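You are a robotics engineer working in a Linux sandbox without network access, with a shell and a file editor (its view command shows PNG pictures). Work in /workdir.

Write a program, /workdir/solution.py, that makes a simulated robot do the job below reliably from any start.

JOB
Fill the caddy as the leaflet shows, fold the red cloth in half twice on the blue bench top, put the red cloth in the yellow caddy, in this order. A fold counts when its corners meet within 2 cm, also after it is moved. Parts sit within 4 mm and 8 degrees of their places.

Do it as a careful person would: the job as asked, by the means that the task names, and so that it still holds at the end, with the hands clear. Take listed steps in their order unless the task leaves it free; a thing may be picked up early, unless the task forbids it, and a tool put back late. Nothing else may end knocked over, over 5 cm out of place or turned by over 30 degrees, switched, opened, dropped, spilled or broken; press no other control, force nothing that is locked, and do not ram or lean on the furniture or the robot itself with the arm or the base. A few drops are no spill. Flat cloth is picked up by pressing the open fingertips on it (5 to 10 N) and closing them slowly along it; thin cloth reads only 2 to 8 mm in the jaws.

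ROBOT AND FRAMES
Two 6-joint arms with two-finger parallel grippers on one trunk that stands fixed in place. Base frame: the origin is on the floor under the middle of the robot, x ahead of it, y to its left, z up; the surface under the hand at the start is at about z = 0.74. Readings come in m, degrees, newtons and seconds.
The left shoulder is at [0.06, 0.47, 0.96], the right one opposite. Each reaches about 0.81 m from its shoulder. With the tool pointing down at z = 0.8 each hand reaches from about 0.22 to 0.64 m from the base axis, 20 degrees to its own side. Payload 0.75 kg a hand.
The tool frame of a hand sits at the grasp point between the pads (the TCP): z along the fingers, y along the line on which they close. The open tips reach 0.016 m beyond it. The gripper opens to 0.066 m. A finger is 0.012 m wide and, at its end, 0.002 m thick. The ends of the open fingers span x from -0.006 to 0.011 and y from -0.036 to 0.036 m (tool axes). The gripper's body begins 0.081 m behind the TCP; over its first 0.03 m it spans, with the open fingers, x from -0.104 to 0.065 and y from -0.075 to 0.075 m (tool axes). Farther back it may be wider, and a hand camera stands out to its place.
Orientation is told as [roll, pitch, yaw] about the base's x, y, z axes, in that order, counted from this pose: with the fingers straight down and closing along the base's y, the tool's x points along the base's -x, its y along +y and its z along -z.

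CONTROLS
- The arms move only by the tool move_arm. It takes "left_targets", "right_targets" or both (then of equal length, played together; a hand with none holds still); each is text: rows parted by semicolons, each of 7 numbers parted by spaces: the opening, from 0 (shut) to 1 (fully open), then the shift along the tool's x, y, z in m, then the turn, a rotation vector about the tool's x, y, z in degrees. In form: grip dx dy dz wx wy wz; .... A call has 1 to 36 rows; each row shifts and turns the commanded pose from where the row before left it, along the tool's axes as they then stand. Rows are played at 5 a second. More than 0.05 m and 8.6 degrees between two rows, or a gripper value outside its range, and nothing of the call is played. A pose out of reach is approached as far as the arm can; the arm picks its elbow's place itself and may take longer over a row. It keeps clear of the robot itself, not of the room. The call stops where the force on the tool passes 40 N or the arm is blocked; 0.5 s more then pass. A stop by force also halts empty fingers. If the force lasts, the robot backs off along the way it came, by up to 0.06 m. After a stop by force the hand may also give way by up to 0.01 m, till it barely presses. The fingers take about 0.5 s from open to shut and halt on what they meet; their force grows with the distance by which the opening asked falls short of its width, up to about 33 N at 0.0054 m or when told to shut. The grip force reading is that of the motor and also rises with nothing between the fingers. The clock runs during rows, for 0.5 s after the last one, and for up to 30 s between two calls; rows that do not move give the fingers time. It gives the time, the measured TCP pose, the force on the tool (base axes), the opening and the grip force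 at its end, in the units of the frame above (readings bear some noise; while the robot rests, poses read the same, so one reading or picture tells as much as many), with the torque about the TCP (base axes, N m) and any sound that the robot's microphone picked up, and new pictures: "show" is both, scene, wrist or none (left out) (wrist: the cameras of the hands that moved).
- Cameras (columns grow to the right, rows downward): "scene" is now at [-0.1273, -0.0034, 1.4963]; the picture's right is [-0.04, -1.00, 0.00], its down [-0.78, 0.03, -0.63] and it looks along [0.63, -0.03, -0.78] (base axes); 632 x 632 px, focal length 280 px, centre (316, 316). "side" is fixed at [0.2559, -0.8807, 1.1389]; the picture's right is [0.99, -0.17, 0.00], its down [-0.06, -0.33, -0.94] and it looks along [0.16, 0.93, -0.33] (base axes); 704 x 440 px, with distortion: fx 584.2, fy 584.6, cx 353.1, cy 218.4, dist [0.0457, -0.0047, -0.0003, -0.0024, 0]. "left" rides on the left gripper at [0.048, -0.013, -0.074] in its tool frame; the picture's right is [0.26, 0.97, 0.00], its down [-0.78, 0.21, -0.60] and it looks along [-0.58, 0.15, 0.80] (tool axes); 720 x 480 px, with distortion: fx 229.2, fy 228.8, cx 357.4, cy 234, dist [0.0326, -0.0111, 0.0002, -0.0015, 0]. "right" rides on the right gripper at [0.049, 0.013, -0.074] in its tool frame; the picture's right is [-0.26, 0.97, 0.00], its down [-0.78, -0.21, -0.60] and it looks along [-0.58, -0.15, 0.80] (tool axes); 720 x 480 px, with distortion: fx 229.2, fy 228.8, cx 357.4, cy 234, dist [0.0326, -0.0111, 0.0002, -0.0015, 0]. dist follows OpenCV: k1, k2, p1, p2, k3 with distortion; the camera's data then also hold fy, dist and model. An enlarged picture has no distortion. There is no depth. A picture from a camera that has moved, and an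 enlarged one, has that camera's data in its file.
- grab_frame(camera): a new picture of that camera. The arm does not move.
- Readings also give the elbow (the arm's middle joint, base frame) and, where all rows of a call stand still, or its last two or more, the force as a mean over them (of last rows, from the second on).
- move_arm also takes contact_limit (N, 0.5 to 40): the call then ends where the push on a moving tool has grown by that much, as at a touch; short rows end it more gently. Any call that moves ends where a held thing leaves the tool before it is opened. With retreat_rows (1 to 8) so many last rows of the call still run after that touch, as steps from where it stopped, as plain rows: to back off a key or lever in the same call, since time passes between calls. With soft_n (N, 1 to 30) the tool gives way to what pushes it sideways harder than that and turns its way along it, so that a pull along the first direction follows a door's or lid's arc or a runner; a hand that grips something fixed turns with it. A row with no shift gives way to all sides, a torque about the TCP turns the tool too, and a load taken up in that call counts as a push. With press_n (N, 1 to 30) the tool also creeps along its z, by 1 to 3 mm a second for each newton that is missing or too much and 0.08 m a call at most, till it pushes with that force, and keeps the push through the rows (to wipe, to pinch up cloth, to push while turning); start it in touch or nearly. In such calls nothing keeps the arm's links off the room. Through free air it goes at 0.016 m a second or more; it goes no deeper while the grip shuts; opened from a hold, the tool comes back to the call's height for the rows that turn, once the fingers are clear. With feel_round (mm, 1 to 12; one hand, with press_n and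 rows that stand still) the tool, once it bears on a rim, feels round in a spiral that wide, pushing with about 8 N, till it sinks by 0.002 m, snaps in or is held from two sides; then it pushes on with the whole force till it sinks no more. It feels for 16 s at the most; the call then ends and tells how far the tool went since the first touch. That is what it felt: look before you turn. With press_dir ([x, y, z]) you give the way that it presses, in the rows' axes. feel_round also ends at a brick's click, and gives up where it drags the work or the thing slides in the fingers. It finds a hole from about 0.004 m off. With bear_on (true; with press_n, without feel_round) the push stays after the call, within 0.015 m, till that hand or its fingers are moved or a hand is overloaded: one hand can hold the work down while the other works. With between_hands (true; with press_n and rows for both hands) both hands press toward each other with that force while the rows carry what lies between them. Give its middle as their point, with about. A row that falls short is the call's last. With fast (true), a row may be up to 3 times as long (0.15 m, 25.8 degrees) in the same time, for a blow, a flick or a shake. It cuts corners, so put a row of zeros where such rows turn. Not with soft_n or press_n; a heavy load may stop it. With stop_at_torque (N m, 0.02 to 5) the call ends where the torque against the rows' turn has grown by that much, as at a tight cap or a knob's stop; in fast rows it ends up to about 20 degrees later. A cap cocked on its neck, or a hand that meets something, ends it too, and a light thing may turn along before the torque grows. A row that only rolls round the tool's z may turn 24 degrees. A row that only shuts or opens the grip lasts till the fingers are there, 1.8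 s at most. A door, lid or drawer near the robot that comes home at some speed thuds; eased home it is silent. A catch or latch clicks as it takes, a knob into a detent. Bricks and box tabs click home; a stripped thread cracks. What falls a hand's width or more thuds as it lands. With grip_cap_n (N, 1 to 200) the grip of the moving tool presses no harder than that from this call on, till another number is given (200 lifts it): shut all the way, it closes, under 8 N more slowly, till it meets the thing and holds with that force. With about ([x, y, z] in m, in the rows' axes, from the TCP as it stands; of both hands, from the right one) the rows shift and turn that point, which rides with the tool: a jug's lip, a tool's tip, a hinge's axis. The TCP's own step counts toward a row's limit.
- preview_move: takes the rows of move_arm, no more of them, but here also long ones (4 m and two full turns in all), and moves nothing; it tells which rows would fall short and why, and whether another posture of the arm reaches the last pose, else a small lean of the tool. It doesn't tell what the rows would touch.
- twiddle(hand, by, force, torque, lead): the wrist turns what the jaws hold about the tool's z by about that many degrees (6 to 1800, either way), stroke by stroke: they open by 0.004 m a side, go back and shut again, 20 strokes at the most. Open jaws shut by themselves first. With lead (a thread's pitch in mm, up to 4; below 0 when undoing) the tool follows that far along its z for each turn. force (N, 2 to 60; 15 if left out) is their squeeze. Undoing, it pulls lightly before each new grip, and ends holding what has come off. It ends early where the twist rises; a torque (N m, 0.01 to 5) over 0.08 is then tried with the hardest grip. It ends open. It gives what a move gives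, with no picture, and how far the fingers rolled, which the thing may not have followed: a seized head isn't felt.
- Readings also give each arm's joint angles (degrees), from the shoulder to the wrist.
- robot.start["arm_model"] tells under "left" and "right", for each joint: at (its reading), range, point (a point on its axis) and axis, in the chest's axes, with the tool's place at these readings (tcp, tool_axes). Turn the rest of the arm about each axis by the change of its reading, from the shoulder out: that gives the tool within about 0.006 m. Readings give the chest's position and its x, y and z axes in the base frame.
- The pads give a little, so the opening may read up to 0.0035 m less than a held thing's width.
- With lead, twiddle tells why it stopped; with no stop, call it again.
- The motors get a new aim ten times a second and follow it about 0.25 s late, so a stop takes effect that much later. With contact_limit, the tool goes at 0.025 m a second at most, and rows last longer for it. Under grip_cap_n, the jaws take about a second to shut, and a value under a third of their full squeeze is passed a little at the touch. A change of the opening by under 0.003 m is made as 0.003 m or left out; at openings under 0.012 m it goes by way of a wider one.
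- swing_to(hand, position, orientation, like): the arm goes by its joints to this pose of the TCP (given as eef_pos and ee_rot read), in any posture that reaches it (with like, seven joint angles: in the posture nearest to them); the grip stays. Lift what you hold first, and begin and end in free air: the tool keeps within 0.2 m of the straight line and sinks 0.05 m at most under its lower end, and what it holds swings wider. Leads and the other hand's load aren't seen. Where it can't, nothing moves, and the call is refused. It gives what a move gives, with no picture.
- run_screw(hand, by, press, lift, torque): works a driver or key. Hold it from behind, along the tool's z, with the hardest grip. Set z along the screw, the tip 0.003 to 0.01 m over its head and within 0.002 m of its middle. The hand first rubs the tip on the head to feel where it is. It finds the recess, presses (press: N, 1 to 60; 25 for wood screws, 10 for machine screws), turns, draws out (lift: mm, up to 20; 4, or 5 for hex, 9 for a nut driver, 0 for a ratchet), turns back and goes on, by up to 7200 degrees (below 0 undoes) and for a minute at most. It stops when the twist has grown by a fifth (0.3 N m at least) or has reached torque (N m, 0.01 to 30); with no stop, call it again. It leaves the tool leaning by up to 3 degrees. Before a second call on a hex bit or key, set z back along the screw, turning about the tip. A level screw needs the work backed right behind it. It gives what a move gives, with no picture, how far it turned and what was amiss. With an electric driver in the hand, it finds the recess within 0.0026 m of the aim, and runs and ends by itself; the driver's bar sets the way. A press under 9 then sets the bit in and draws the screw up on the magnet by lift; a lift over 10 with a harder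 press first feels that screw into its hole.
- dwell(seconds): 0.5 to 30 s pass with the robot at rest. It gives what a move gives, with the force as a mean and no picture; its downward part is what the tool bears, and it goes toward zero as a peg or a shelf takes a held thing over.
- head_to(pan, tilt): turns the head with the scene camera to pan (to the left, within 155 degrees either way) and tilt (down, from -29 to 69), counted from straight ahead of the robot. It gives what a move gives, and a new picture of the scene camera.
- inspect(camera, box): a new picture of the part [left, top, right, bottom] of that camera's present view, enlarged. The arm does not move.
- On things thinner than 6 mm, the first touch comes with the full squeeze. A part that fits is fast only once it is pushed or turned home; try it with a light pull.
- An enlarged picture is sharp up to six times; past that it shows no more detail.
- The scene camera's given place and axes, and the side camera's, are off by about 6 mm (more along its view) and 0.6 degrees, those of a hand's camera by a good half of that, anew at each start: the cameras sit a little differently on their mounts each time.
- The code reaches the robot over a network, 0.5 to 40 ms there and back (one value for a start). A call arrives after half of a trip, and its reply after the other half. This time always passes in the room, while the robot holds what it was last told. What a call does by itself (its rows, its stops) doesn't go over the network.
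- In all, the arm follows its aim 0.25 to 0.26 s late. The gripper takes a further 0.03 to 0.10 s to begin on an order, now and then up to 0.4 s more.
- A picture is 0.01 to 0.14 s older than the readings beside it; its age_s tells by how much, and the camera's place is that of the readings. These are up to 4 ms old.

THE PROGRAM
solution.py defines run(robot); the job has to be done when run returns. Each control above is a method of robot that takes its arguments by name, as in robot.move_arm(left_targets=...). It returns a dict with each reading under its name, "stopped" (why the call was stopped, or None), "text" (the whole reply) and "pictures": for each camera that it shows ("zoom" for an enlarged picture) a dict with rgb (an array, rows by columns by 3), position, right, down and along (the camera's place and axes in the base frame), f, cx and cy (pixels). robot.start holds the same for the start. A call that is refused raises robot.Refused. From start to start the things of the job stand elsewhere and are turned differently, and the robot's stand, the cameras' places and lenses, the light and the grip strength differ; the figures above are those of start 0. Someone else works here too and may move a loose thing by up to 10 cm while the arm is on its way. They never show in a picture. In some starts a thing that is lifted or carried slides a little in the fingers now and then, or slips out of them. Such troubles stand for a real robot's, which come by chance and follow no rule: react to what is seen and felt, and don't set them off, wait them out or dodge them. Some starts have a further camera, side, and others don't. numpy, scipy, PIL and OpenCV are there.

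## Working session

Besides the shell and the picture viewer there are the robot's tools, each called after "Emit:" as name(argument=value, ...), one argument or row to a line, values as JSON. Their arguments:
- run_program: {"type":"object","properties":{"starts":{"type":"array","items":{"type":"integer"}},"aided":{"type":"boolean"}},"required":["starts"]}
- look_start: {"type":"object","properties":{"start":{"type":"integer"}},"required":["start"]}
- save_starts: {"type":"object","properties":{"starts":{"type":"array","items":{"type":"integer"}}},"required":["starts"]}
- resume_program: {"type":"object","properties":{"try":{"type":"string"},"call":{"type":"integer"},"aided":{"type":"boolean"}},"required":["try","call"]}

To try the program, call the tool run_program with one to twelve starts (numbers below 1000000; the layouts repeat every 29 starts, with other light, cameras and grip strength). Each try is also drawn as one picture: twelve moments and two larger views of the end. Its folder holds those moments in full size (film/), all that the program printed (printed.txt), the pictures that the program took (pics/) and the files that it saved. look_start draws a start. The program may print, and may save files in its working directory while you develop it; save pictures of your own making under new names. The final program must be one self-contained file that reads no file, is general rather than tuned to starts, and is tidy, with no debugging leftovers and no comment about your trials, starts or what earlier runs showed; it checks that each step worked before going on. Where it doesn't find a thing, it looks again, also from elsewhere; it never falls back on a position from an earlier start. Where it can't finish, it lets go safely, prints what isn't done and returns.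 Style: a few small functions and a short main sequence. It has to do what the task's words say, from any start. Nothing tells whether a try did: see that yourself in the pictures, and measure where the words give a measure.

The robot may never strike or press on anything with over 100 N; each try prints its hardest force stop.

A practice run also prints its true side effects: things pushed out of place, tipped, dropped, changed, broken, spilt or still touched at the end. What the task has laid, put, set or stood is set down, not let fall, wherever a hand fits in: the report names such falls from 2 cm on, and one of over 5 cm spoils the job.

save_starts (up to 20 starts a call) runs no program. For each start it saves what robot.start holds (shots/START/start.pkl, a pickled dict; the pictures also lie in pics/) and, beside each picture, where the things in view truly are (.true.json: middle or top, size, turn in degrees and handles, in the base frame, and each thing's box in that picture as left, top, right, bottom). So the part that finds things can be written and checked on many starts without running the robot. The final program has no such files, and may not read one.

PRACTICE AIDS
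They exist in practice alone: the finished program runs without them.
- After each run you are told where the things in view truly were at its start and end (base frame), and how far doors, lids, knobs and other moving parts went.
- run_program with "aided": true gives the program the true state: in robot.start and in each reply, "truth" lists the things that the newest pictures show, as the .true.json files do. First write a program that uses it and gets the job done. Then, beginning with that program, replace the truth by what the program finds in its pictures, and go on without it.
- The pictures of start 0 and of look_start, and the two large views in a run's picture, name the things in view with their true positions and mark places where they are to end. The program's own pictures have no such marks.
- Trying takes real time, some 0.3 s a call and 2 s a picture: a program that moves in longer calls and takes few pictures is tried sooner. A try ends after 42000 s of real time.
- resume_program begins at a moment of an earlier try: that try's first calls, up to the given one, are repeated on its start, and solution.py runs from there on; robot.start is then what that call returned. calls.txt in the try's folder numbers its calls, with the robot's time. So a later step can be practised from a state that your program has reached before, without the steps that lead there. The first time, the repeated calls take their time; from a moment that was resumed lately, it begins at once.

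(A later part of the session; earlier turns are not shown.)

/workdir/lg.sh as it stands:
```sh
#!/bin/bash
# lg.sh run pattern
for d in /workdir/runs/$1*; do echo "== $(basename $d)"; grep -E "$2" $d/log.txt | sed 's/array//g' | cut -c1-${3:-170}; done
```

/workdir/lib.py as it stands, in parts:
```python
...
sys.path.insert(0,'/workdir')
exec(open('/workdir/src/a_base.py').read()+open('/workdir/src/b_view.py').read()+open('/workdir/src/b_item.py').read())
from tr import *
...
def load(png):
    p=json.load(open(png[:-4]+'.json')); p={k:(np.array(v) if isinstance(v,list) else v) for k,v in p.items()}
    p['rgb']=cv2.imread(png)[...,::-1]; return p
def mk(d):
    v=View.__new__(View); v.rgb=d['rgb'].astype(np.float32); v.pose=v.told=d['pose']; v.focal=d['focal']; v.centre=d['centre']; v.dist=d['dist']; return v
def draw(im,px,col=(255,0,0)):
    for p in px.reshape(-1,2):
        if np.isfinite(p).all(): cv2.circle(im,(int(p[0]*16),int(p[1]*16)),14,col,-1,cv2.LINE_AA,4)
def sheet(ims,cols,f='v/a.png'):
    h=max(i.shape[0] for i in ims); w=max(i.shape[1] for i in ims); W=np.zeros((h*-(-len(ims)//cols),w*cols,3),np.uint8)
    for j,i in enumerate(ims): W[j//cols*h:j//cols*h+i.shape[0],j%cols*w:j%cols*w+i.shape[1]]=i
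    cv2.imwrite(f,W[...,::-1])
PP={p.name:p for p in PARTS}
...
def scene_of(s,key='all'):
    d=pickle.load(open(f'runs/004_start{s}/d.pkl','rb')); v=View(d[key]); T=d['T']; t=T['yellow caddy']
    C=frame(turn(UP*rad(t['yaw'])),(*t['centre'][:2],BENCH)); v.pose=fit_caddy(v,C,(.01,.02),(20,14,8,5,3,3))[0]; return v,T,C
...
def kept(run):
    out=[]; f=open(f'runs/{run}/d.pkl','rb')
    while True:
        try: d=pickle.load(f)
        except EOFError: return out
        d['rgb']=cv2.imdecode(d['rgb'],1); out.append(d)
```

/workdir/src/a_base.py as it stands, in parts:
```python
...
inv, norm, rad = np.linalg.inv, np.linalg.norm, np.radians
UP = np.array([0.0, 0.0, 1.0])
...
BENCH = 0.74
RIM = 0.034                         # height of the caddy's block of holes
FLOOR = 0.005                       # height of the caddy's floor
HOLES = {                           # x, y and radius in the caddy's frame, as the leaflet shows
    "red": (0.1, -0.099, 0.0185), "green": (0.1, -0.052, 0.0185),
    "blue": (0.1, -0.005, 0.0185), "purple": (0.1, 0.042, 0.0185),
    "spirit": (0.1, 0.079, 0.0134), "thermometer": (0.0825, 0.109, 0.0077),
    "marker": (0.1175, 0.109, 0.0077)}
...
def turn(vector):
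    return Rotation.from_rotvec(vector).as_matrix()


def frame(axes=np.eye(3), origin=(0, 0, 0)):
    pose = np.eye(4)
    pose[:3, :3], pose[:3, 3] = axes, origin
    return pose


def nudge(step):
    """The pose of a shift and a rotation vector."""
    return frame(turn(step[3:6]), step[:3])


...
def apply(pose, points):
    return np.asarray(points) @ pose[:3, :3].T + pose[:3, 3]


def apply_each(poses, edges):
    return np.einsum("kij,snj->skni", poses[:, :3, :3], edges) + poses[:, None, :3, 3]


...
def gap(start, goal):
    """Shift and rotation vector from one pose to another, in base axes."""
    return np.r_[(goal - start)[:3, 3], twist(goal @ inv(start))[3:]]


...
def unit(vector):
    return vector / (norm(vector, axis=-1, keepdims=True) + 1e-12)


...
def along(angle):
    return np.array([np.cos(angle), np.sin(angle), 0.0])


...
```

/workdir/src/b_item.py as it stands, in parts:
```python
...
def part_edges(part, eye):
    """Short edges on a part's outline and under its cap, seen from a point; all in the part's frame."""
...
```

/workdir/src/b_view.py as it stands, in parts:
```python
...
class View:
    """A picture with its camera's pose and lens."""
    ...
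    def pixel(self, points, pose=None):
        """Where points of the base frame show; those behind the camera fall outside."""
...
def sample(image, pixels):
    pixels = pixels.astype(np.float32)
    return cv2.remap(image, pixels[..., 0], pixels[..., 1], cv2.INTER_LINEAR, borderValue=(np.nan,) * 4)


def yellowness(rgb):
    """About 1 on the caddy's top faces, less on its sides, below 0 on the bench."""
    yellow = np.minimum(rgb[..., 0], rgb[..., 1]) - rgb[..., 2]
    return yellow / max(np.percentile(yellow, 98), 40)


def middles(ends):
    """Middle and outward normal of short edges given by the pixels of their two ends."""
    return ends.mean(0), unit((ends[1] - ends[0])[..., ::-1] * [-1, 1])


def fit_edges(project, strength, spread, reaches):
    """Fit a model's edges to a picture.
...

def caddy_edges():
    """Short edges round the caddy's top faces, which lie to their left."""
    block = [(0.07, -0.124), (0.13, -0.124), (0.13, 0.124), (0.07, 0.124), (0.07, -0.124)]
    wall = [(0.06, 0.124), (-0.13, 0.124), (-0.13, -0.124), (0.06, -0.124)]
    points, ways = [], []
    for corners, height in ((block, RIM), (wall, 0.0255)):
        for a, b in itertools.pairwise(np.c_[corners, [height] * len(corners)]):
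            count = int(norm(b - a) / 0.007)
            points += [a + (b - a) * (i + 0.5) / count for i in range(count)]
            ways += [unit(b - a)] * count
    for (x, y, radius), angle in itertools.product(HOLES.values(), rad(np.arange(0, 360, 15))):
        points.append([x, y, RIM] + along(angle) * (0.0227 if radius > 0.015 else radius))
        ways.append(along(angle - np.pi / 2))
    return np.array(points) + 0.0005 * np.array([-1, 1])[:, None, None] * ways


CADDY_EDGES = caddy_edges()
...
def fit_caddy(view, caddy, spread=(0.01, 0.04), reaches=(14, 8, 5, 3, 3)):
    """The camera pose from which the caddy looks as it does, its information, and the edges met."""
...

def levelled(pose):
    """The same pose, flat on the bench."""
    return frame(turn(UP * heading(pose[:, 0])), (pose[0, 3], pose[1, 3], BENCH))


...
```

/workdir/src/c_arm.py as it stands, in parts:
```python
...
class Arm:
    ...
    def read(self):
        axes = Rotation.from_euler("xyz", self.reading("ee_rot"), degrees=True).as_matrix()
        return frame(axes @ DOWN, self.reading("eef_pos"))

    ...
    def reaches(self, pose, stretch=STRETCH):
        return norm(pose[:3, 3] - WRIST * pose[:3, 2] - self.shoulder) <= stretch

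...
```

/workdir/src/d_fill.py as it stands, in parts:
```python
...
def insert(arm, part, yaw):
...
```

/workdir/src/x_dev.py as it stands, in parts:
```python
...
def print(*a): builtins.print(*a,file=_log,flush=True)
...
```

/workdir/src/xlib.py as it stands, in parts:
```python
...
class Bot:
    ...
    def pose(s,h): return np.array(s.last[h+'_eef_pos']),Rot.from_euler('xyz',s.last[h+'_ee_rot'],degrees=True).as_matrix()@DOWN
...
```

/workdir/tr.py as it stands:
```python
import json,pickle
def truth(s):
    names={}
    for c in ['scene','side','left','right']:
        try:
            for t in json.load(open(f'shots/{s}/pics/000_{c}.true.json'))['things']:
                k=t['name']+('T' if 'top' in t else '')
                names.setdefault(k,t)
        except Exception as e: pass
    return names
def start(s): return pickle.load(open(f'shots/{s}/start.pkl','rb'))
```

```bash
cd /workdir; for s in 4 8; do echo == $s; grep -v '^  low\|^shut\|^over' runs/018_start$s/log.txt | sed 's/array//g'| tail -22 | cut -c1-150; done; for s in 41 44 45; do echo == $s; grep -v '^  low\|^shut\|^over' runs/018_start$s/log.txt | sed 's/array//g'| grep -A24 -m1 -B12 'trying again\|Traceback' | cut -c1-150; done; ./lg.sh 018 '^over|^seated|^left' | tr '\n' ';' | cut -c1-3000
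```

```text
== 4
held 0.88 [ 0.4 -0.1  0.1 -0.1 -0.3  0. ]
hole 60 [-0.4  0.5  1.5 -0.3  0.3 -0.3]
left 39.9
held 0.87 [-0.   0.  -0.1  0.  -0.   0. ]
hole 68 [-0.3  0.9  1.2 -0.5  0.3 -0.3]
left 28.4
held 0.87 [ 0.8 -0.1  0.1 -0.  -0.5 -0. ]
hole 68 [-0.2  0.4  1.8 -0.3  0.3 -0.3]
left 47.0
the purple doesn't go into its hole; trying again
on.py", line 682, in move
    return self.play({arm: [(aim, arm.grip) for aim in arm.aims(path)] for arm, path in paths.items()}, **options)
                                                       ~~~~~~~~^^^^^^
  File "solution.py", line 521, in aims
    ahead = self.motors(pose, angles)
  File "solution.py", line 477, in motors
    return self.solve(inv(self.stand(self.errors)) @ goal, near + self.errors[:6]) - self.errors[:6]
           ~~~~~~~~~~^^^^^^^^^^^^^^^^^^^^^^^^^^^^^^^^^^^^^^^^^^^^^^^^^^^^^^^^^^^^^
  File "solution.py", line 458, in solve
    raise Trouble(f"the {self.side} hand can't reach {goal[:3, 3].round(2)}")
<run_path>.Trouble: the left hand can't reach [ 0.35 -0.09  0.93]

== 8
loc thermometer [0.649 0.076 0.74 ] True (([ 5.7,  1.2, -4.5]), -178, 0)
plan left [ 0.46 -0.06  0.74] [ 40. 330. 304.]
take thermometer left 0.76 [-11.2  -1.9   7.9  -0.1   0.1   0. ]
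held 0.78 [ 2.  -2.9 -1.6 -0.2 -0.2  0. ]
cand thermometer 0.25 0.18 True [ 0.388 -0.168  0.742]
Traceback (most recent call last):
  File "solution.py", line 1023, in run
    try: f(robot)
         ~^^^^^^^
  File "solution.py", line 1041, in run
    fill(cell)
    ~~~~^^^^^^
  File "solution.py", line 986, in fill
    stow(cell, part)
    ~~~~^^^^^^^^^^^^
  File "solution.py", line 967, in stow
    spots, (pose, known) = free_spots(cell, view), locate(cell, view, part)
                                                   ~~~~~~^^^^^^^^^^^^^^^^^^
  File "solution.py", line 786, in locate
    raise Trouble(f"the {part.name} isn't in view")
<run_path>.Trouble: the thermometer isn't in view

== 41
held 0.92 [-0.2 -0.2 -0.3  0.   0.2  0. ]
hole 59 [1.3 0.2 2.6 1.1 1.2 0.1]
left 31.9
held 0.95 [-1.7 -2.6  0.3 -2.   1.3  0. ]
hole 57 [-1.7  1.5  3.9  0.7  0.3  0. ]
left 32.5
held 0.92 [-1.1 -0.9  0.1 -0.6  0.7 -0. ]
hole 52 [-2.3  1.4  4.2  0.7  0.2  0. ]
left 32.7
held 0.9 [-0.1 -0.6 -0.1 -0.4  0.1 -0. ]
hole 52 [-2.  -0.   4.4  1.3  0.3  0.1]
left 32.7
the green doesn't go into its hole; trying again
held 0.88 [-0.8 -1.6  0.3 -1.3  0.7 -0. ]
seated green [0.] (([  9.4, -84.9,   5.5]), -156, 0)
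cand green 0.98 0.86 True [ 0.54  -0.296  0.741]
loc green [ 0.54  -0.296  0.741] True (([-1.1,  0.2,  1.4]), 0, 0)
plan right [ 0.55  -0.382  0.745] [   0.   20. -136.]
take green right 0.99 [ 2.2 -2.6 -0.9 -0.1  0.   0. ]
held 0.87 [ 1.5 -0.6 -0.2  0.4  0.5  0. ]
hole 91 [-2.4  2.7  2.2  0.1  0.2  0.1]
held 0.87 [ 0.1 -0.1  0.1 -0.1 -0.1 -0. ]
hole 63 [2.9 0.4 2.5 1.1 1.8 0.1]
left 31.8
held 0.91 [-0.2 -0.   0.1 -0.   0.2 -0. ]
hole 58 [ 0.4 -0.1  1.7  1.2  0.8  0. ]
left 36.5
held 0.93 [ 0.1 -0.1 -0.1 -0.  -0.1  0. ]
hole 62 [2.4 1.3 0.4 0.7 1.6 0. ]
left 29.6
held 0.91 [ 1.5  1.1  0.1  0.8 -1.1 -0. ]
hole 61 [1.8 0.  2.7 1.2 1.4 0.1]
left 38.0
the green doesn't go into its hole; trying again
held 0.88 [-0.2 -0.1 -0.  -0.1  0.1 -0. ]
seated green [0.] (([ 45.1, 120.8,   0.5]), -132, 0)
cand green 0.99 0.9 True [ 0.51  -0.507  0.74 ]
== 44
cand purple 0.96 0.9 True [ 0.26  -0.281  0.739]
loc purple [ 0.26  -0.281  0.739] True (([-0.5, -1.5, -0.5]), 1, 0)
plan right [ 0.51  -0.302  0.745] [  0. 260.  51.]
take purple right 0.81 [ -6.3 -10.4   4.   -0.6  -0.5  -0. ]
held 0.94 [ 2.4 -1.8  0.2 -0.1  0.4  0. ]
hole 23 [ 0.7  1.2 -1.9 -0.4  0.2  1.3]
the hole for the purple isn't in sight; trying again
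held 0.9 [ 0.1  0.3  0.1  0.3 -0.1  0. ]
seated purple [0.] (([230.5, -82. ,   5.5]), 3, 0)
cand purple 1.0 0.94 True [ 0.278 -0.222  0.739]
loc purple [ 0.278 -0.222  0.739] False (([-1.2, -1.9, -0.5]), 14, 0)
plan right [ 0.42 -0.58  0.74] [  0. 100. 311.]
take purple right 0.9 [-2.9  3.1  4.8 -0.6  0.2 -0. ]
held 0.89 [ 0.7  2.2 -8.6 -0.3 -0.2 -0. ]
cand purple 0.9 0.93 True [ 0.421 -0.582  0.739]
loc purple [ 0.421 -0.582  0.739] True (([ 3. , -2.2, -0.6]), 1, 0)
plan right [ 0.51  -0.302  0.745] [  0. 340. 136.]
take purple right 0.95 [ 1.1  3.8  7.8 -0.3  0.3  0. ]
held 0.84 [-1.   0.6  0.  -0.5 -0.2 -0. ]
hole 22 [ 0.2 -3.3 -0.7 -0.6 -0.4 -0.2]
the hole for the purple isn't in sight; trying again
held 0.81 [-0.2  0.1  0.2  0.1  0.3 -0. ]
seated purple [0.] (([ 211.3, -101.8,    5.5]), 86, 0)
cand purple 0.99 0.91 True [ 0.297 -0.201  0.74 ]
loc purple [ 0.297 -0.201  0.74 ] True (([-2.1, -0.8,  0.4]), 0, 0)
plan right [ 0.51  -0.302  0.745] [  0. 300. 386.]
take purple right 0.99 [ -0.5 -11.1   4.7  -0.4  -0.4   0. ]
held 0.95 [ 1.2 -2.1 -0.2  0.4  0.7  0. ]
hole 75 [-0.5  5.1 -9.2 -1.9  0.5 -0.4]
held 0.95 [ 0.  -0.  -0.3 -0.1  0.1 -0. ]
hole 25 [-0.7  1.6 -6.2 -0.7  0.1 -1. ]
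== 45
take green right 0.87 [ 1.8 -1.6 -2.  -0.1 -0.3 -0. ]
held 0.8 [-1.5  0.8 -0.1 -0.5  0.8  0. ]
hole 102 [ 0.4 -1.4  0.4 -0.2  0.1  0.1]
held 0.85 [ 0.1  0.  -0.1  0.  -0.1  0. ]
hole 86 [ 0.7 -1.6  0.  -0.2 -0.   0. ]
left 0.2
seated green [1.] (([-0.1,  0.1,  0.5]), 0, 0)
cand red 1.0 0.86 True [ 0.246 -0.389  0.739]
loc red [ 0.246 -0.389  0.739] True (([-0.2,  0.8, -0.5]), -1, 0)
plan right [ 0.372 -0.391  0.745] [ 0.  0. 59.]
take red right 0.97 [-0.6  0.6 -1.5 -0.1 -0.1 -0. ]
STOP 176.7 stopped in row 6 (right hand): the held thing left the tool; the commanded pose is now the measured one
stopped in row 6 (right hand): the held thing left the tool; the commanded pose is now the measured one; trying again
seated red [0.] (([124.6,   0.2,   5.5]), 59, 0)
cand red 0.98 0.89 True [ 0.247 -0.39   0.739]
loc red [ 0.247 -0.39   0.739] True (([ 0.1,  1.2, -0.3]), -1, 0)
plan right [ 0.372 -0.391  0.745] [ 0. 20. 80.]
take red right 0.97 [-0.  -0.3 -3.  -0.1 -0.2 -0. ]
held 0.87 [ 0.4 -1.4  1.6 -0.1 -0.3  0. ]
hole 76 [-1.7  1.4  1.8 -0.   0.5  0.1]
held 0.83 [-0.   0.1 -0.1  0.1  0.  -0. ]
hole 55 [-1.3  2.7  0.7 -0.4  0.6  0.2]
left 27.2
held 0.87 [ 0.  -0.1  0.1 -0.1 -0.   0. ]
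hole 54 [-1.2  2.8  0.5 -0.4  0.4  0.3]
left 0.3
seated red [1.] (([-0.4,  0.3,  0.5]), 0, 0)
cand spirit 0.91 0.72 True [ 0.298 -0.341  0.739]
loc spirit [ 0.298 -0.341  0.739] False (([ 0.6,  1.1, -1.6]), 1, 0)
plan right [ 0.455 -0.29   0.745] [  0.  30. 272.]
take spirit right 0.72 [ 0.8 -0.1 -0.4  0.2  0.2  0. ]
STOP 239.5 stopped in row 5 (right hand): the held thing left the tool; the commanded pose is now the measured one
stopped in row 5 (right hand): the held thing left the tool; the commanded pose is now the measured one; trying again
cand spirit 0.81 0.73 True [ 0.299 -0.341  0.738]
loc spirit [ 0.299 -0.341  0.738] False (([ 0.7, -0.1, -2.5]), 0, 0)
plan right [ 0.455 -0.29   0.745] [  0.  60. 302.]
take spirit right 0.77 [ 2.4 -0.9 -0.7 -0.2 -0.7 -0. ]
== 018_start4;over 202 0.3;left 20.7;left 39.9;left 28.4;left 47.0;== 018_start41;over 219 0.6;left 0.9;over 223 0.5;seated purple [1.] (([-0.7,  0.5,  0.5]), -2, 0);over 219 0.5;left -0.1;over 206 0.6;seated blue [0.978] (([-1.3, -0.7,  0.5]), 0, 0);over 209 0.5;left 31.9;left 32.5;left 32.7;left 32.7;over 202 0.5;seated green [0.] (([  9.4, -84.9,   5.5]), -156, 0);left 31.8;left 36.5;left 29.6;left 38.0;over 204 0.5;seated green [0.] (([ 45.1, 120.8,   0.5]), -132, 0);left 31.8;left 37.5;left 30.7;left 32.2;over 202 0.5;seated green [0.] (([ -9.6, -84.8,   5.5]), -130, 0);left 25.8;left 39.7;left -0.6;over 186 0.5;seated green [1.] (([0.1, 1.1, 0.5]), -1, 0);over 184 0.5;over 184 0.5;seated red [0.] (([ 34.7, -97.3,   5.5]), 99, 0);over 180 0.5;seated red [0.] (([ 52.5, 118.5,   0.5]), 113, 0);left 26.6;left 0.9;over 184 0.5;seated red [1.] (([-1.5,  1. ,  0.5]), 1, 0);over 179 0.5;left 0.5;over 197 0.4;seated spirit [0.417] (([-0.4,  0. ,  0.5]), 7, 0);over 191 0.4;seated spirit [0.441] (([-1.4,  1.1,  0.5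]), 11, 0);left 28.4;over 162 0.5;seated spirit [0.] (([-39. , -69.6,   4.5]), -35, 0);over 179 0.5;left 0.7;over 199 0.4;seated spirit [0.439] (([-0.4,  0. ,  0.5]), 7, 0);over 180 0.6;seated spirit [0.] (([-36. , -68.7,   4.5]), -17, 0);over 185 0.5;== 018_start44;over 122 0.4;over 127 0.3;seated purple [0.] (([230.5, -82. ,   5.5]), 3, 0);over 125 0.4;over 124 0.4;seated purple [0.] (([ 211.3, -101.8,    5.5]), 86, 0);over 125 0.4;seated purple [0.] (([ 94.7, 280.6,   5.5]), 43, 0);over 123 0.3;left 30.1;left 43.6;left 2.9;over 128 0.4;seated purple [0.966] (([-0.5,  0.7,  0.5]), -3, 0);over 129 0.4;left 2.5;over 127 0.3;seated blue [0.231] (([-1.5,  0.7,  0.5]), -3, 0);over 125 0.3;seated blue [0.] (([ 248. , -132.1,    5.5]), 59, 0);over 125 0.4;seated blue [0.] (([130.4, 251.2,   5.5]), 57, 0);over 126 0.3;left 38.3;left 34.7;left 31.8;left 41.2;over 126 0.3;seated blue [0.] (([130.4, 252.2,   5.5]), -62, 0);left 4.1;over 125 0.3;seated blue [0.232] (([-1.5,  0.7,  0.5]), -1, 0);over 125 0.3;seated blue [0.] (([131.4, 251.2,   5.5]), 125, 0);== 018_start45;over 255 0.3;left 27.1;left 0.8;over 235 0.2;seated purple [1.] (([-0.5, -0.3,  0.5]), 1, 0);over 229 0.3;over 234 0.2;left 0.9;over 225 0.4;seated blue [1.] (([-0.8, -0.1,  0.5]), 1, 0);over 227 0.4;left 0.2;over 226 0.2;seated green [1.] (([-0.1,  0.1,  0.5]), 0, 0);over 228 0.2;over 223 0.3;seated red [0.] (([124.6,   0.2,   5.5]), 59, 0);left 27.2;left 0.3;over 220 0.2;seated red [1.] (([-0.4,  0.3,  0.5]), 0, 0);over 223 0.2;over 218 0.2;over 218 0.2;over 225 0.2;== 018_start47;over 150 0.5;left 0.2;over 155 0.4;seated purple [1.] (([1. , 0.9, 0.5]), -1, 0);over 158 0.6;left 34.4;left -0.6;over 163 0.3;seated blue [1.] (([-0.2,  0.4,  0.5]), -4, 0);over 160 0.4;over 163 0.3;left 0.1;over 171 0.3;seated green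 [1.] (([1.6, 0.9, 0.5]), -2, 0);over 169 0.4;left 28.9;left 0.2;over 167 0.3;seated red [1.] (([1.5, 0.3, 0.5]), 0, 0);over 165 0.2;left 0.2;over 184 0.5;seated spirit [0.85
```

```bash
cd /workdir; cat > t8.py <<'EOF'
exec(open('lib.py').read())
ims=[]
for run,k,idx in (('018_start41','green',(1,2)),('018_start44','purple',(0,6)),('018_start4','purple',(3,)),('018_start45','red',(1,))):
    ds=[d for d in kept(run) if d['k']==k and d['tag']=='held']
    for i in idx:
        d=ds[i]; v=mk(d); eye,_,met=fit_caddy(v,d['caddy']); im=d['rgb'].copy()
        px=v.pixel(apply(d['caddy'],CADDY_EDGES).mean(0),eye); draw(im,px[met],(255,0,0)); draw(im,px[~met],(0,0,255))
        p=PP[k]; draw(im,v.pixel(apply(d['fit'],part_edges(p,apply(inv(d['fit']),v.pose[:3,3])).mean(0))),(0,255,0))
        ims.append(im)
sheet(ims,2)
EOF
python3 t8.py; grep -A22 -m1 'take green' runs/018_start41/log.txt | cut -c1-120;  grep -A16 -m1 'hole 60' runs/018_start4/log.txt | cut -c1-120
```

```text
take green right 0.93 [-0.9  0.7  1.4 -0.  -0.2 -0. ]
shut r t 100.2 [ 0.272 -0.368  0.827] [-1.   0.7 -0.9  0.1 -0.1 -0.1] F [0.7, -0.2, 6.5] gap 0.0259 22.7
held 0.76 [ 0.8  0.3  1.5  1.6  2.4 -0. ]
hole 90 [ 3.5  1.1 -0.3  0.4  1.6 -0.1]
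held 0.92 [-0.2 -0.2 -0.3  0.   0.2  0. ]
hole 59 [1.3 0.2 2.6 1.1 1.2 0.1]
  low [ 0.1 -0.2 39.5] 0.002 0.0 [2.5, -0.1, 4.4]
  low [-0.2  0.4 37.9] 0.002 0.4 [2.4, 0.8, 4.2]
  low [-0.6  0.4 35.1] 0.002 0.0 [0.6, 1.2, 4.5]
  low [-0.8  0.3 32.3] 0.002 0.0 [-1.8, 0.3, 3.3]
  low [-0.8  0.2 32.1] 0 0.0 [-2.5, -0.6, 2.3]
  low [-0.7  0.2 32.1] 0 0.0 [-3.8, 0.5, 5.6]
  low [-0.6  0.2 32.1] 0 0.0 [-3.4, -0.4, 6.1]
  low [-0.5  0.2 32.1] 0 0.0 [-10.4, -0.5, 4.0]
  low [-0.4  0.3 32. ] 0.002 1.9 [-8.1, -0.6, 5.5]
  low [ 0.7  0.6 31.9] 0.002 3.6 [-6.8, -0.1, 7.3]
  low [ 1.9  1.5 31.9] 0.002 5.3 [-2.3, 1.7, 9.0]
left 31.9
held 0.95 [-1.7 -2.6  0.3 -2.   1.3  0. ]
hole 57 [-1.7  1.5  3.9  0.7  0.3  0. ]
  low [-3.2 -0.5 39.5] 0.002 0.0 [3.3, 0.2, 3.4]
  low [-2.2 -0.2 37.7] 0.002 0.2 [-4.5, -0.7, 3.2]
  low [ 2.   1.4 36.9] 0.002 1.4 [0.0, -0.1, 3.6]
hole 60 [-0.4  0.5  1.5 -0.3  0.3 -0.3]
  low [ 0.   0.4 41.2] 0.002 2.3 [2.6, -5.1, -3.2]
  low [ 0.5 -0.3 39.7] 0.002 2.6 [12.3, -22.4, 0.7]
  low [ 0.6 -0.9 39.9] 0.002 4.5 [10.6, -19.5, 0.3]
left 39.9
held 0.87 [-0.   0.  -0.1  0.  -0.   0. ]
hole 68 [-0.3  0.9  1.2 -0.5  0.3 -0.3]
  low [-0.1 -1.1 40.6] 0.002 0.0 [-4.0, 8.4, 0.2]
  low [-0.7  1.  37.6] 0.002 0.0 [2.5, -5.3, 3.3]
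  low [-0.7  1.2 36.9] 0.002 1.3 [-3.8, 5.7, 2.4]
  low [-1.4  2.2 32.6] 0.002 0.0 [-10.7, 19.7, -1.2]
  low [ 0.8 -0.6 30.4] 0 0.0 [0.7, -2.0, 1.8]
  low [-0.4  1.1 27.6] 0 0.0 [9.9, -16.0, 2.1]
  low [ 0.6  0.6 28.5] 0.002 2.9 [-0.1, 2.1, 1.1]
  low [ 0.8 -1.2 28.4] 0.002 4.5 [2.8, -1.7, 5.3]
left 28.4
held 0.87 [ 0.8 -0.1  0.1 -0.  -0.5 -0. ]
```

View /workdir/v/a.png

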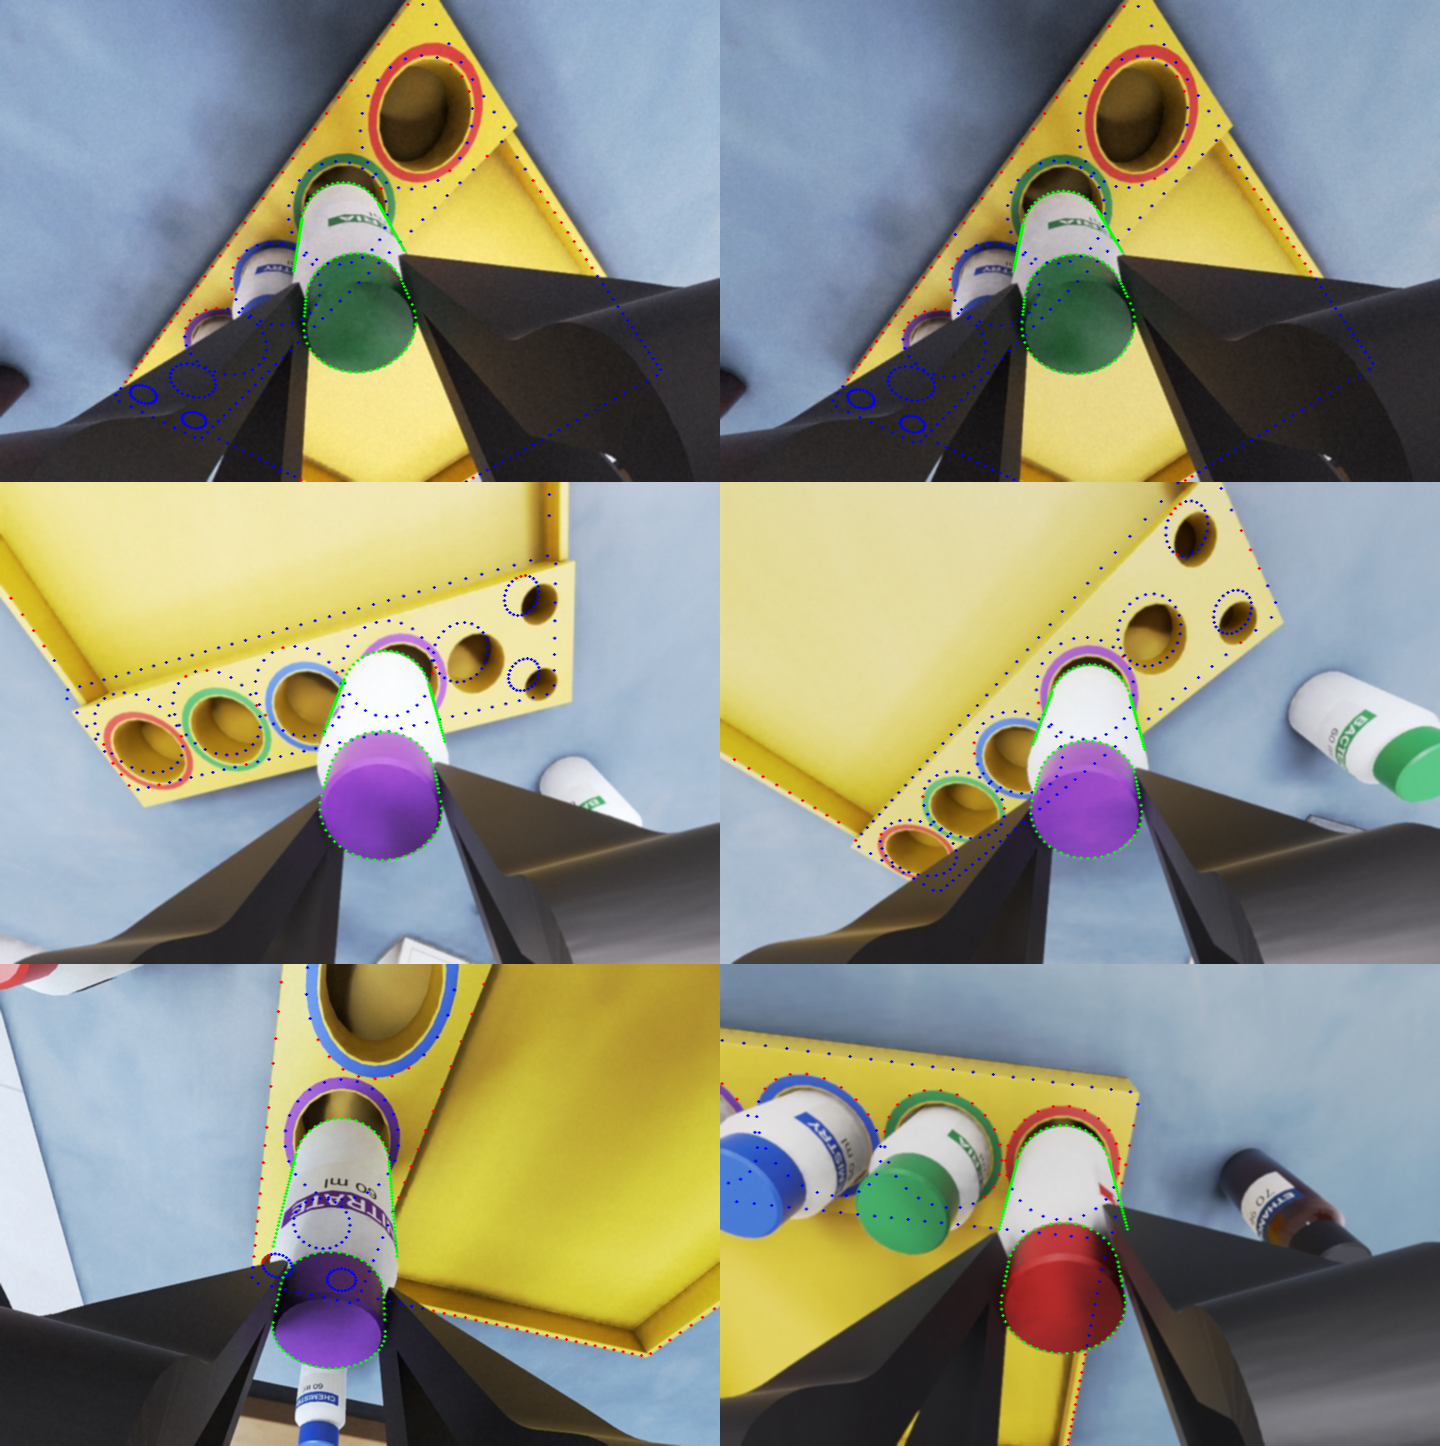

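```bash
cd /workdir; python3 - <<'EOF'
s=open('src/b_view.py').read()
a=s.index('def yellowness'); b=s.index('def middles')
s=s[:a]+'''def yellowness(rgb):
    """From 0.2 to 0.6 on the caddy, about 0 on wood and white, below 0 on the bench."""
    red, green, blue = np.moveaxis(rgb, -1, 0)
    return (green - blue - np.abs(red - green)) / (rgb.max(-1) + 10)


'''+s[b:]
a=s.index('def caddy_edges'); b=s.index('def levelled')
s=s[:a]+'''def caddy_edges(eye):
    """Short edges on the caddy's outline and round its holes, seen from a point; all in the caddy's frame.

    The yellow lies to their left. Also tells which of them are rims of plain holes.
    """
    corners = [(-0.13, -0.124), (0.07, -0.124), (0.13, -0.124), (0.13, 0.124), (0.07, 0.124), (-0.13, 0.124)]
    edges = []
    for a, b in itertools.pairwise(np.insert(corners + corners[:1], 2, 0, axis=1)):
        height = 0 if np.cross(eye - a, b - a)[2] > 0 else RIM if min(a[0], b[0]) > 0 else WALL
        shares = np.arange(0.0035, norm(b - a), 0.007)
        edges += [(a + unit(b - a) * share + UP * height, unit(b - a), False) for share in shares]
    for (x, y, radius), angle in itertools.product(HOLES.values(), rad(np.arange(0, 360, 12))):
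        plain = radius < 0.015
        edges.append(([x, y, RIM] + along(angle) * (radius if plain else 0.0227), along(angle - np.pi / 2), plain))
    points, ways, plain = map(np.array, zip(*edges))
    return points + 0.0005 * np.array([-1, 1])[:, None, None] * ways, plain


def best_overlap(view, poses):
    """Of many similar poses of the caddy, the one whose edges lie best on the picture's."""
    edges, plain = caddy_edges(apply(inv(poses[len(poses) // 2]), view.pose[:3, 3]))
    score = cv2.GaussianBlur(np.clip(yellowness(view.rgb), 0, 0.2), (0, 0), 2)
    middle, normal = middles(view.pixel(apply_each(poses, edges[:, ~plain])))
    return poses[np.argmax(np.nansum(sample(score, middle - 3 * normal) - sample(score, middle + 3 * normal), 1))]


def fit_caddy(view, caddy, spread=(0.01, 0.04), reaches=(20, 12, 8, 5, 3, 3)):
    """The camera pose from which the caddy looks as it does, its information, and the edges met."""
    edges, plain = caddy_edges(apply(inv(caddy), view.pose[:3, 3]))
    edges = apply(caddy, edges)

    def strength(pixels):
        rows = sample(view.rgb, pixels)
        wide = np.pad(rows, ((0, 0), (3, 3), (0, 0)), "edge")
        inner, outer = wide[:, :-10], wide[:, 10:]
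        fall = np.where(plain[:, None], 1 - outer[..., 0] / (inner[..., 0] + 1), yellowness(inner) - yellowness(outer))
        return norm(rows[:, :-4] - rows[:, 4:], axis=2) / 12 * np.clip(fall / 0.08 - 1, 0, 1) * (yellowness(inner) > 0.06)

    x, information, met = fit_edges(lambda x: view.pixel(edges, view.pose @ nudge(x)),
                                    strength, np.repeat(spread, 3), reaches)
    return view.pose @ nudge(x), information, met


def find_caddy(view):
    """Search a scene picture for the caddy: its pose, and how many of its edges were met."""
    outline = view.outline(yellowness(view.rgb) > 0.17, BENCH + 0.015)
    (x, y), _, angle = cv2.minAreaRect(outline[:, :2].astype(np.float32))
    shifts, fits = np.arange(-0.021, 0.022, 0.003), []
    for quarter in (0, 90, 180, 270):
        caddy = best_overlap(view, np.array([
            frame(turn(UP * rad(angle + quarter + off)), (x + dx, y + dy, BENCH))
            for off in (-3, -1.5, 0, 1.5, 3) for dx in shifts for dy in shifts]))
        pose, _, met = fit_caddy(view, caddy, (0.02, 0.03), (8, 5, 3, 3))
        fits.append((view.pose @ inv(pose) @ caddy, met.sum()))
    return max(fits, key=lambda fit: fit[1])


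'''+s[b:]
open('src/b_view.py','w').write(s)
s=open('src/a_base.py').read()
s=s.replace('''FLOOR = 0.005 ''','''WALL = 0.0255                       # height of the caddy's walls
FLOOR = 0.005 ''')
open('src/a_base.py','w').write(s)
EOF
sed -i 's/apply(d\[.caddy.\],CADDY_EDGES)/apply(d["caddy"],caddy_edges(apply(inv(d["caddy"]),v.pose[:3,3]))[0])/' t8.py; python3 t8.py
cat > t9.py <<'EOF'
exec(open('lib.py').read())
for run in sorted(glob.glob('runs/017_*'))+sorted(glob.glob('runs/004_*')):
    if '017' in run:
        T=pickle.load(open(run+'/d.pkl','rb'))[-1]['T']; vs=[View(load(run+'/pics/003_scene.png')),View(load(run+'/pics/004_zoom.png'))]
    else:
        d=pickle.load(open(run+'/d.pkl','rb')); T=d['T']; vs=[View(d['wide']),View(d['caddy'])]
    t=T['yellow caddy']; C=frame(turn(UP*rad(t['yaw'])),(*t['centre'][:2],BENCH))
    print(run[5:],*[(int(m),(gap(C,P)*np.repeat([1e3,57.3],3)).round(1)) for P,m in map(find_caddy,vs)])
EOF
python3 t9.py | sed 's/array//g'
```

```text
017_start4 (288, ([ 4.1, 11.4,  7.6, -0.2,  1. , -0.6])) (345, ([ 5.9, 11.6,  7.8,  1. , -0.6, -0.1]))
017_start40 (222, ([  9.3,   3.9, -26.7,  -0.1,   0.5,  -0.5])) (312, ([  1. ,   6.9, -12.6,   0.2,  -0.2,  -0.4]))
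017_start41 (238, ([ 16.6, -28.4, -24.7,  -0.6,   0.1,  -0.4])) (334, ([ -0.2, -14.5,  -0.1,  -0.7,   0.2,  -0.5]))
017_start42 (251, ([ 5.1,  0.8, -4.6, -0.6,  0.6,  0.2])) (334, ([ 8. ,  0.7, -5.4,  0.6, -0.4,  0. ]))
017_start43 (256, ([ 18.1, -13.9, -10.6,   0.2,  -0. ,  -0.1])) (321, ([ 6.5, -6.2,  1.3,  0.2, -0.6,  0.1]))
017_start44 (257, ([-11.2,  -9.2,  -2.4,   0.7,   0.8,  -0.5])) (324, ([ -7.9, -11.5,  -4.9,  -0.6,   0.3,  -0.6]))
017_start45 (244, ([ -2.7, -10.3,   5.3,  -0. ,   0.7,   0.1])) (339, ([  0.6, -12.3,   2.1,  -0.3,  -0. ,  -0. ]))
017_start46 (260, ([  8. , -10.1,  -5.8,  -1.6,   0.3,   0.1])) (318, ([ 11.4, -10.7,  -7.1,  -0.2,  -0.6,   0.3]))
017_start47 (278, ([  7.1,  -0. , -10.7,   0.7,   0.5,   0.9])) (345, ([ 5.1, -1.2, -6.8, -0.4, -0.2,  0.9]))Traceback (most recent call last):
  File "/workdir/t9.py", line 4, in <module>
    T=pickle.load(open(run+'/d.pkl','rb'))[-1]['T']; vs=[View(load(run+'/pics/003_scene.png')),View(load(run+'/pics/004_zoom.png'))]
                                                              ~~~~^^^^^^^^^^^^^^^^^^^^^^^^^^^
  File "<string>", line 7, in load
FileNotFoundError: [Errno 2] No such file or directory: 'runs/017_start8/pics/003_scene.json'
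```

View /workdir/v/a.png

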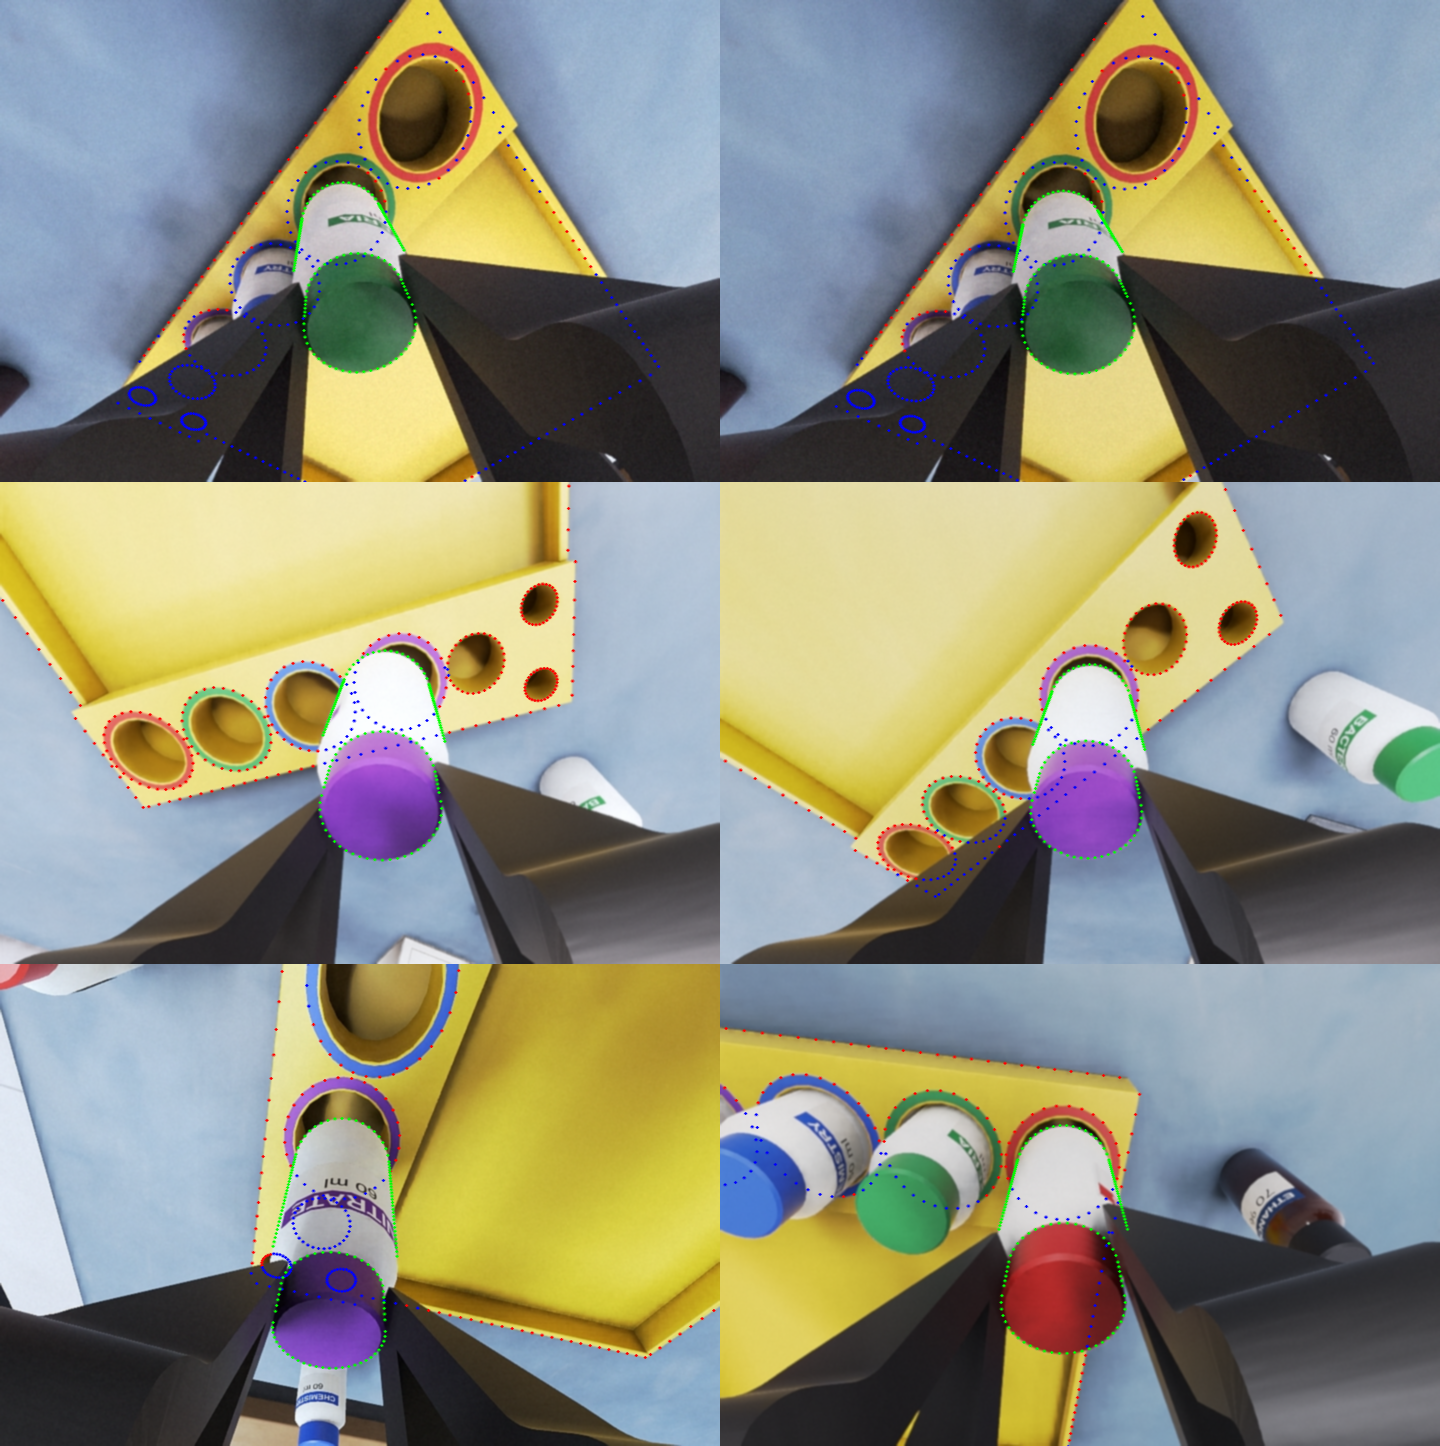

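```bash
cd /workdir; python3 - <<'EOF'
s=open('src/b_view.py').read()
a=s.index('    def strength(pixels):\n        rows = sample(view.rgb, pixels)'); b=s.index('def find_caddy')
s=s[:a]+'''    def strength(pixels):
        rows = sample(view.rgb, pixels)
        wide = np.pad(rows, ((0, 0), (8, 3), (0, 0)), "edge")
        yellow, red = yellowness(wide), wide[..., 0] + 1
        inner = np.minimum(yellow[:, :-15], yellow[:, 5:-10])
        fall = np.where(plain[:, None], 1 - red[:, 15:] / red[:, 5:-10], inner - yellow[:, 15:])
        return norm(rows[:, :-4] - rows[:, 4:], axis=2) / 12 * np.clip(fall / 0.08 - 1, 0, 1) * (inner > 0.06)

    x, information, met = max((fit_edges(lambda x: view.pixel(edges, view.pose @ nudge(x)), strength, np.repeat(spread, 3),
                                         reaches[first:]) for first in range(len(reaches) - 2)), key=lambda fit: fit[2].sum())
    return view.pose @ nudge(x), information, met


'''+s[b:]
s=s.replace("reaches=(20, 12, 8, 5, 3, 3)","reaches=(24, 14, 8, 5, 3, 3)")
open('src/b_view.py','w').write(s)
EOF
cat > t10.py <<'EOF'
exec(open('lib.py').read())
ims=[];rows=[]
for run in ('018_start41','018_start44','018_start4','018_start45','018_start47','018_start8'):
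    for d in kept(run):
        if d['tag']!='held' or norm(d['fit'][:2,3]-apply(d['caddy'],(*HOLES[d['k']][:2],0))[:2])>.02: continue
        v=mk(d); t=time.time(); eye,_,met=fit_caddy(v,d['caddy']); t=time.time()-t
        rows.append((met.sum(),run,d,eye,met))
    print(run,[int(r[0]) for r in rows if r[1]==run],round(t,2))
rows.sort(key=lambda r:r[0])
for n,run,d,eye,met in rows[:9]:
    v=mk(d); im=d['rgb'].copy(); px=v.pixel(apply(d["caddy"],caddy_edges(apply(inv(d["caddy"]),v.pose[:3,3]))[0]).mean(0),eye); draw(im,px[met],(255,0,0)); draw(im,px[~met],(0,0,255)); ims.append(cv2.resize(im,(540,360),interpolation=cv2.INTER_AREA))
sheet(ims,3)
EOF
python3 t10.py
```

```text
018_start41 [145, 139, 219, 207, 167, 118, 121, 103, 116, 169, 120, 122, 124, 119, 227, 177, 181, 185, 188, 169, 114, 116, 114, 64, 105, 68, 83, 62, 62, 124, 116, 113, 103, 92, 101, 100, 110, 96] 0.09
018_start44 [222, 36, 186, 186, 200, 174, 181, 173, 252, 223, 168, 159, 168, 158, 156, 108, 112, 114, 111, 185, 151, 179, 164] 0.08
018_start4 [91, 78, 80, 90, 91] 0.09
018_start45 [74, 66, 70, 79, 92, 113, 106, 111, 93, 94] 0.09
018_start47 [251, 217, 165, 146, 143, 101, 83, 95, 90, 86, 129, 128, 170, 137, 132, 103] 0.08
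018_start8 [241, 221, 83, 103, 128, 114, 176, 135, 108, 101, 97, 100, 103] 0.08
```

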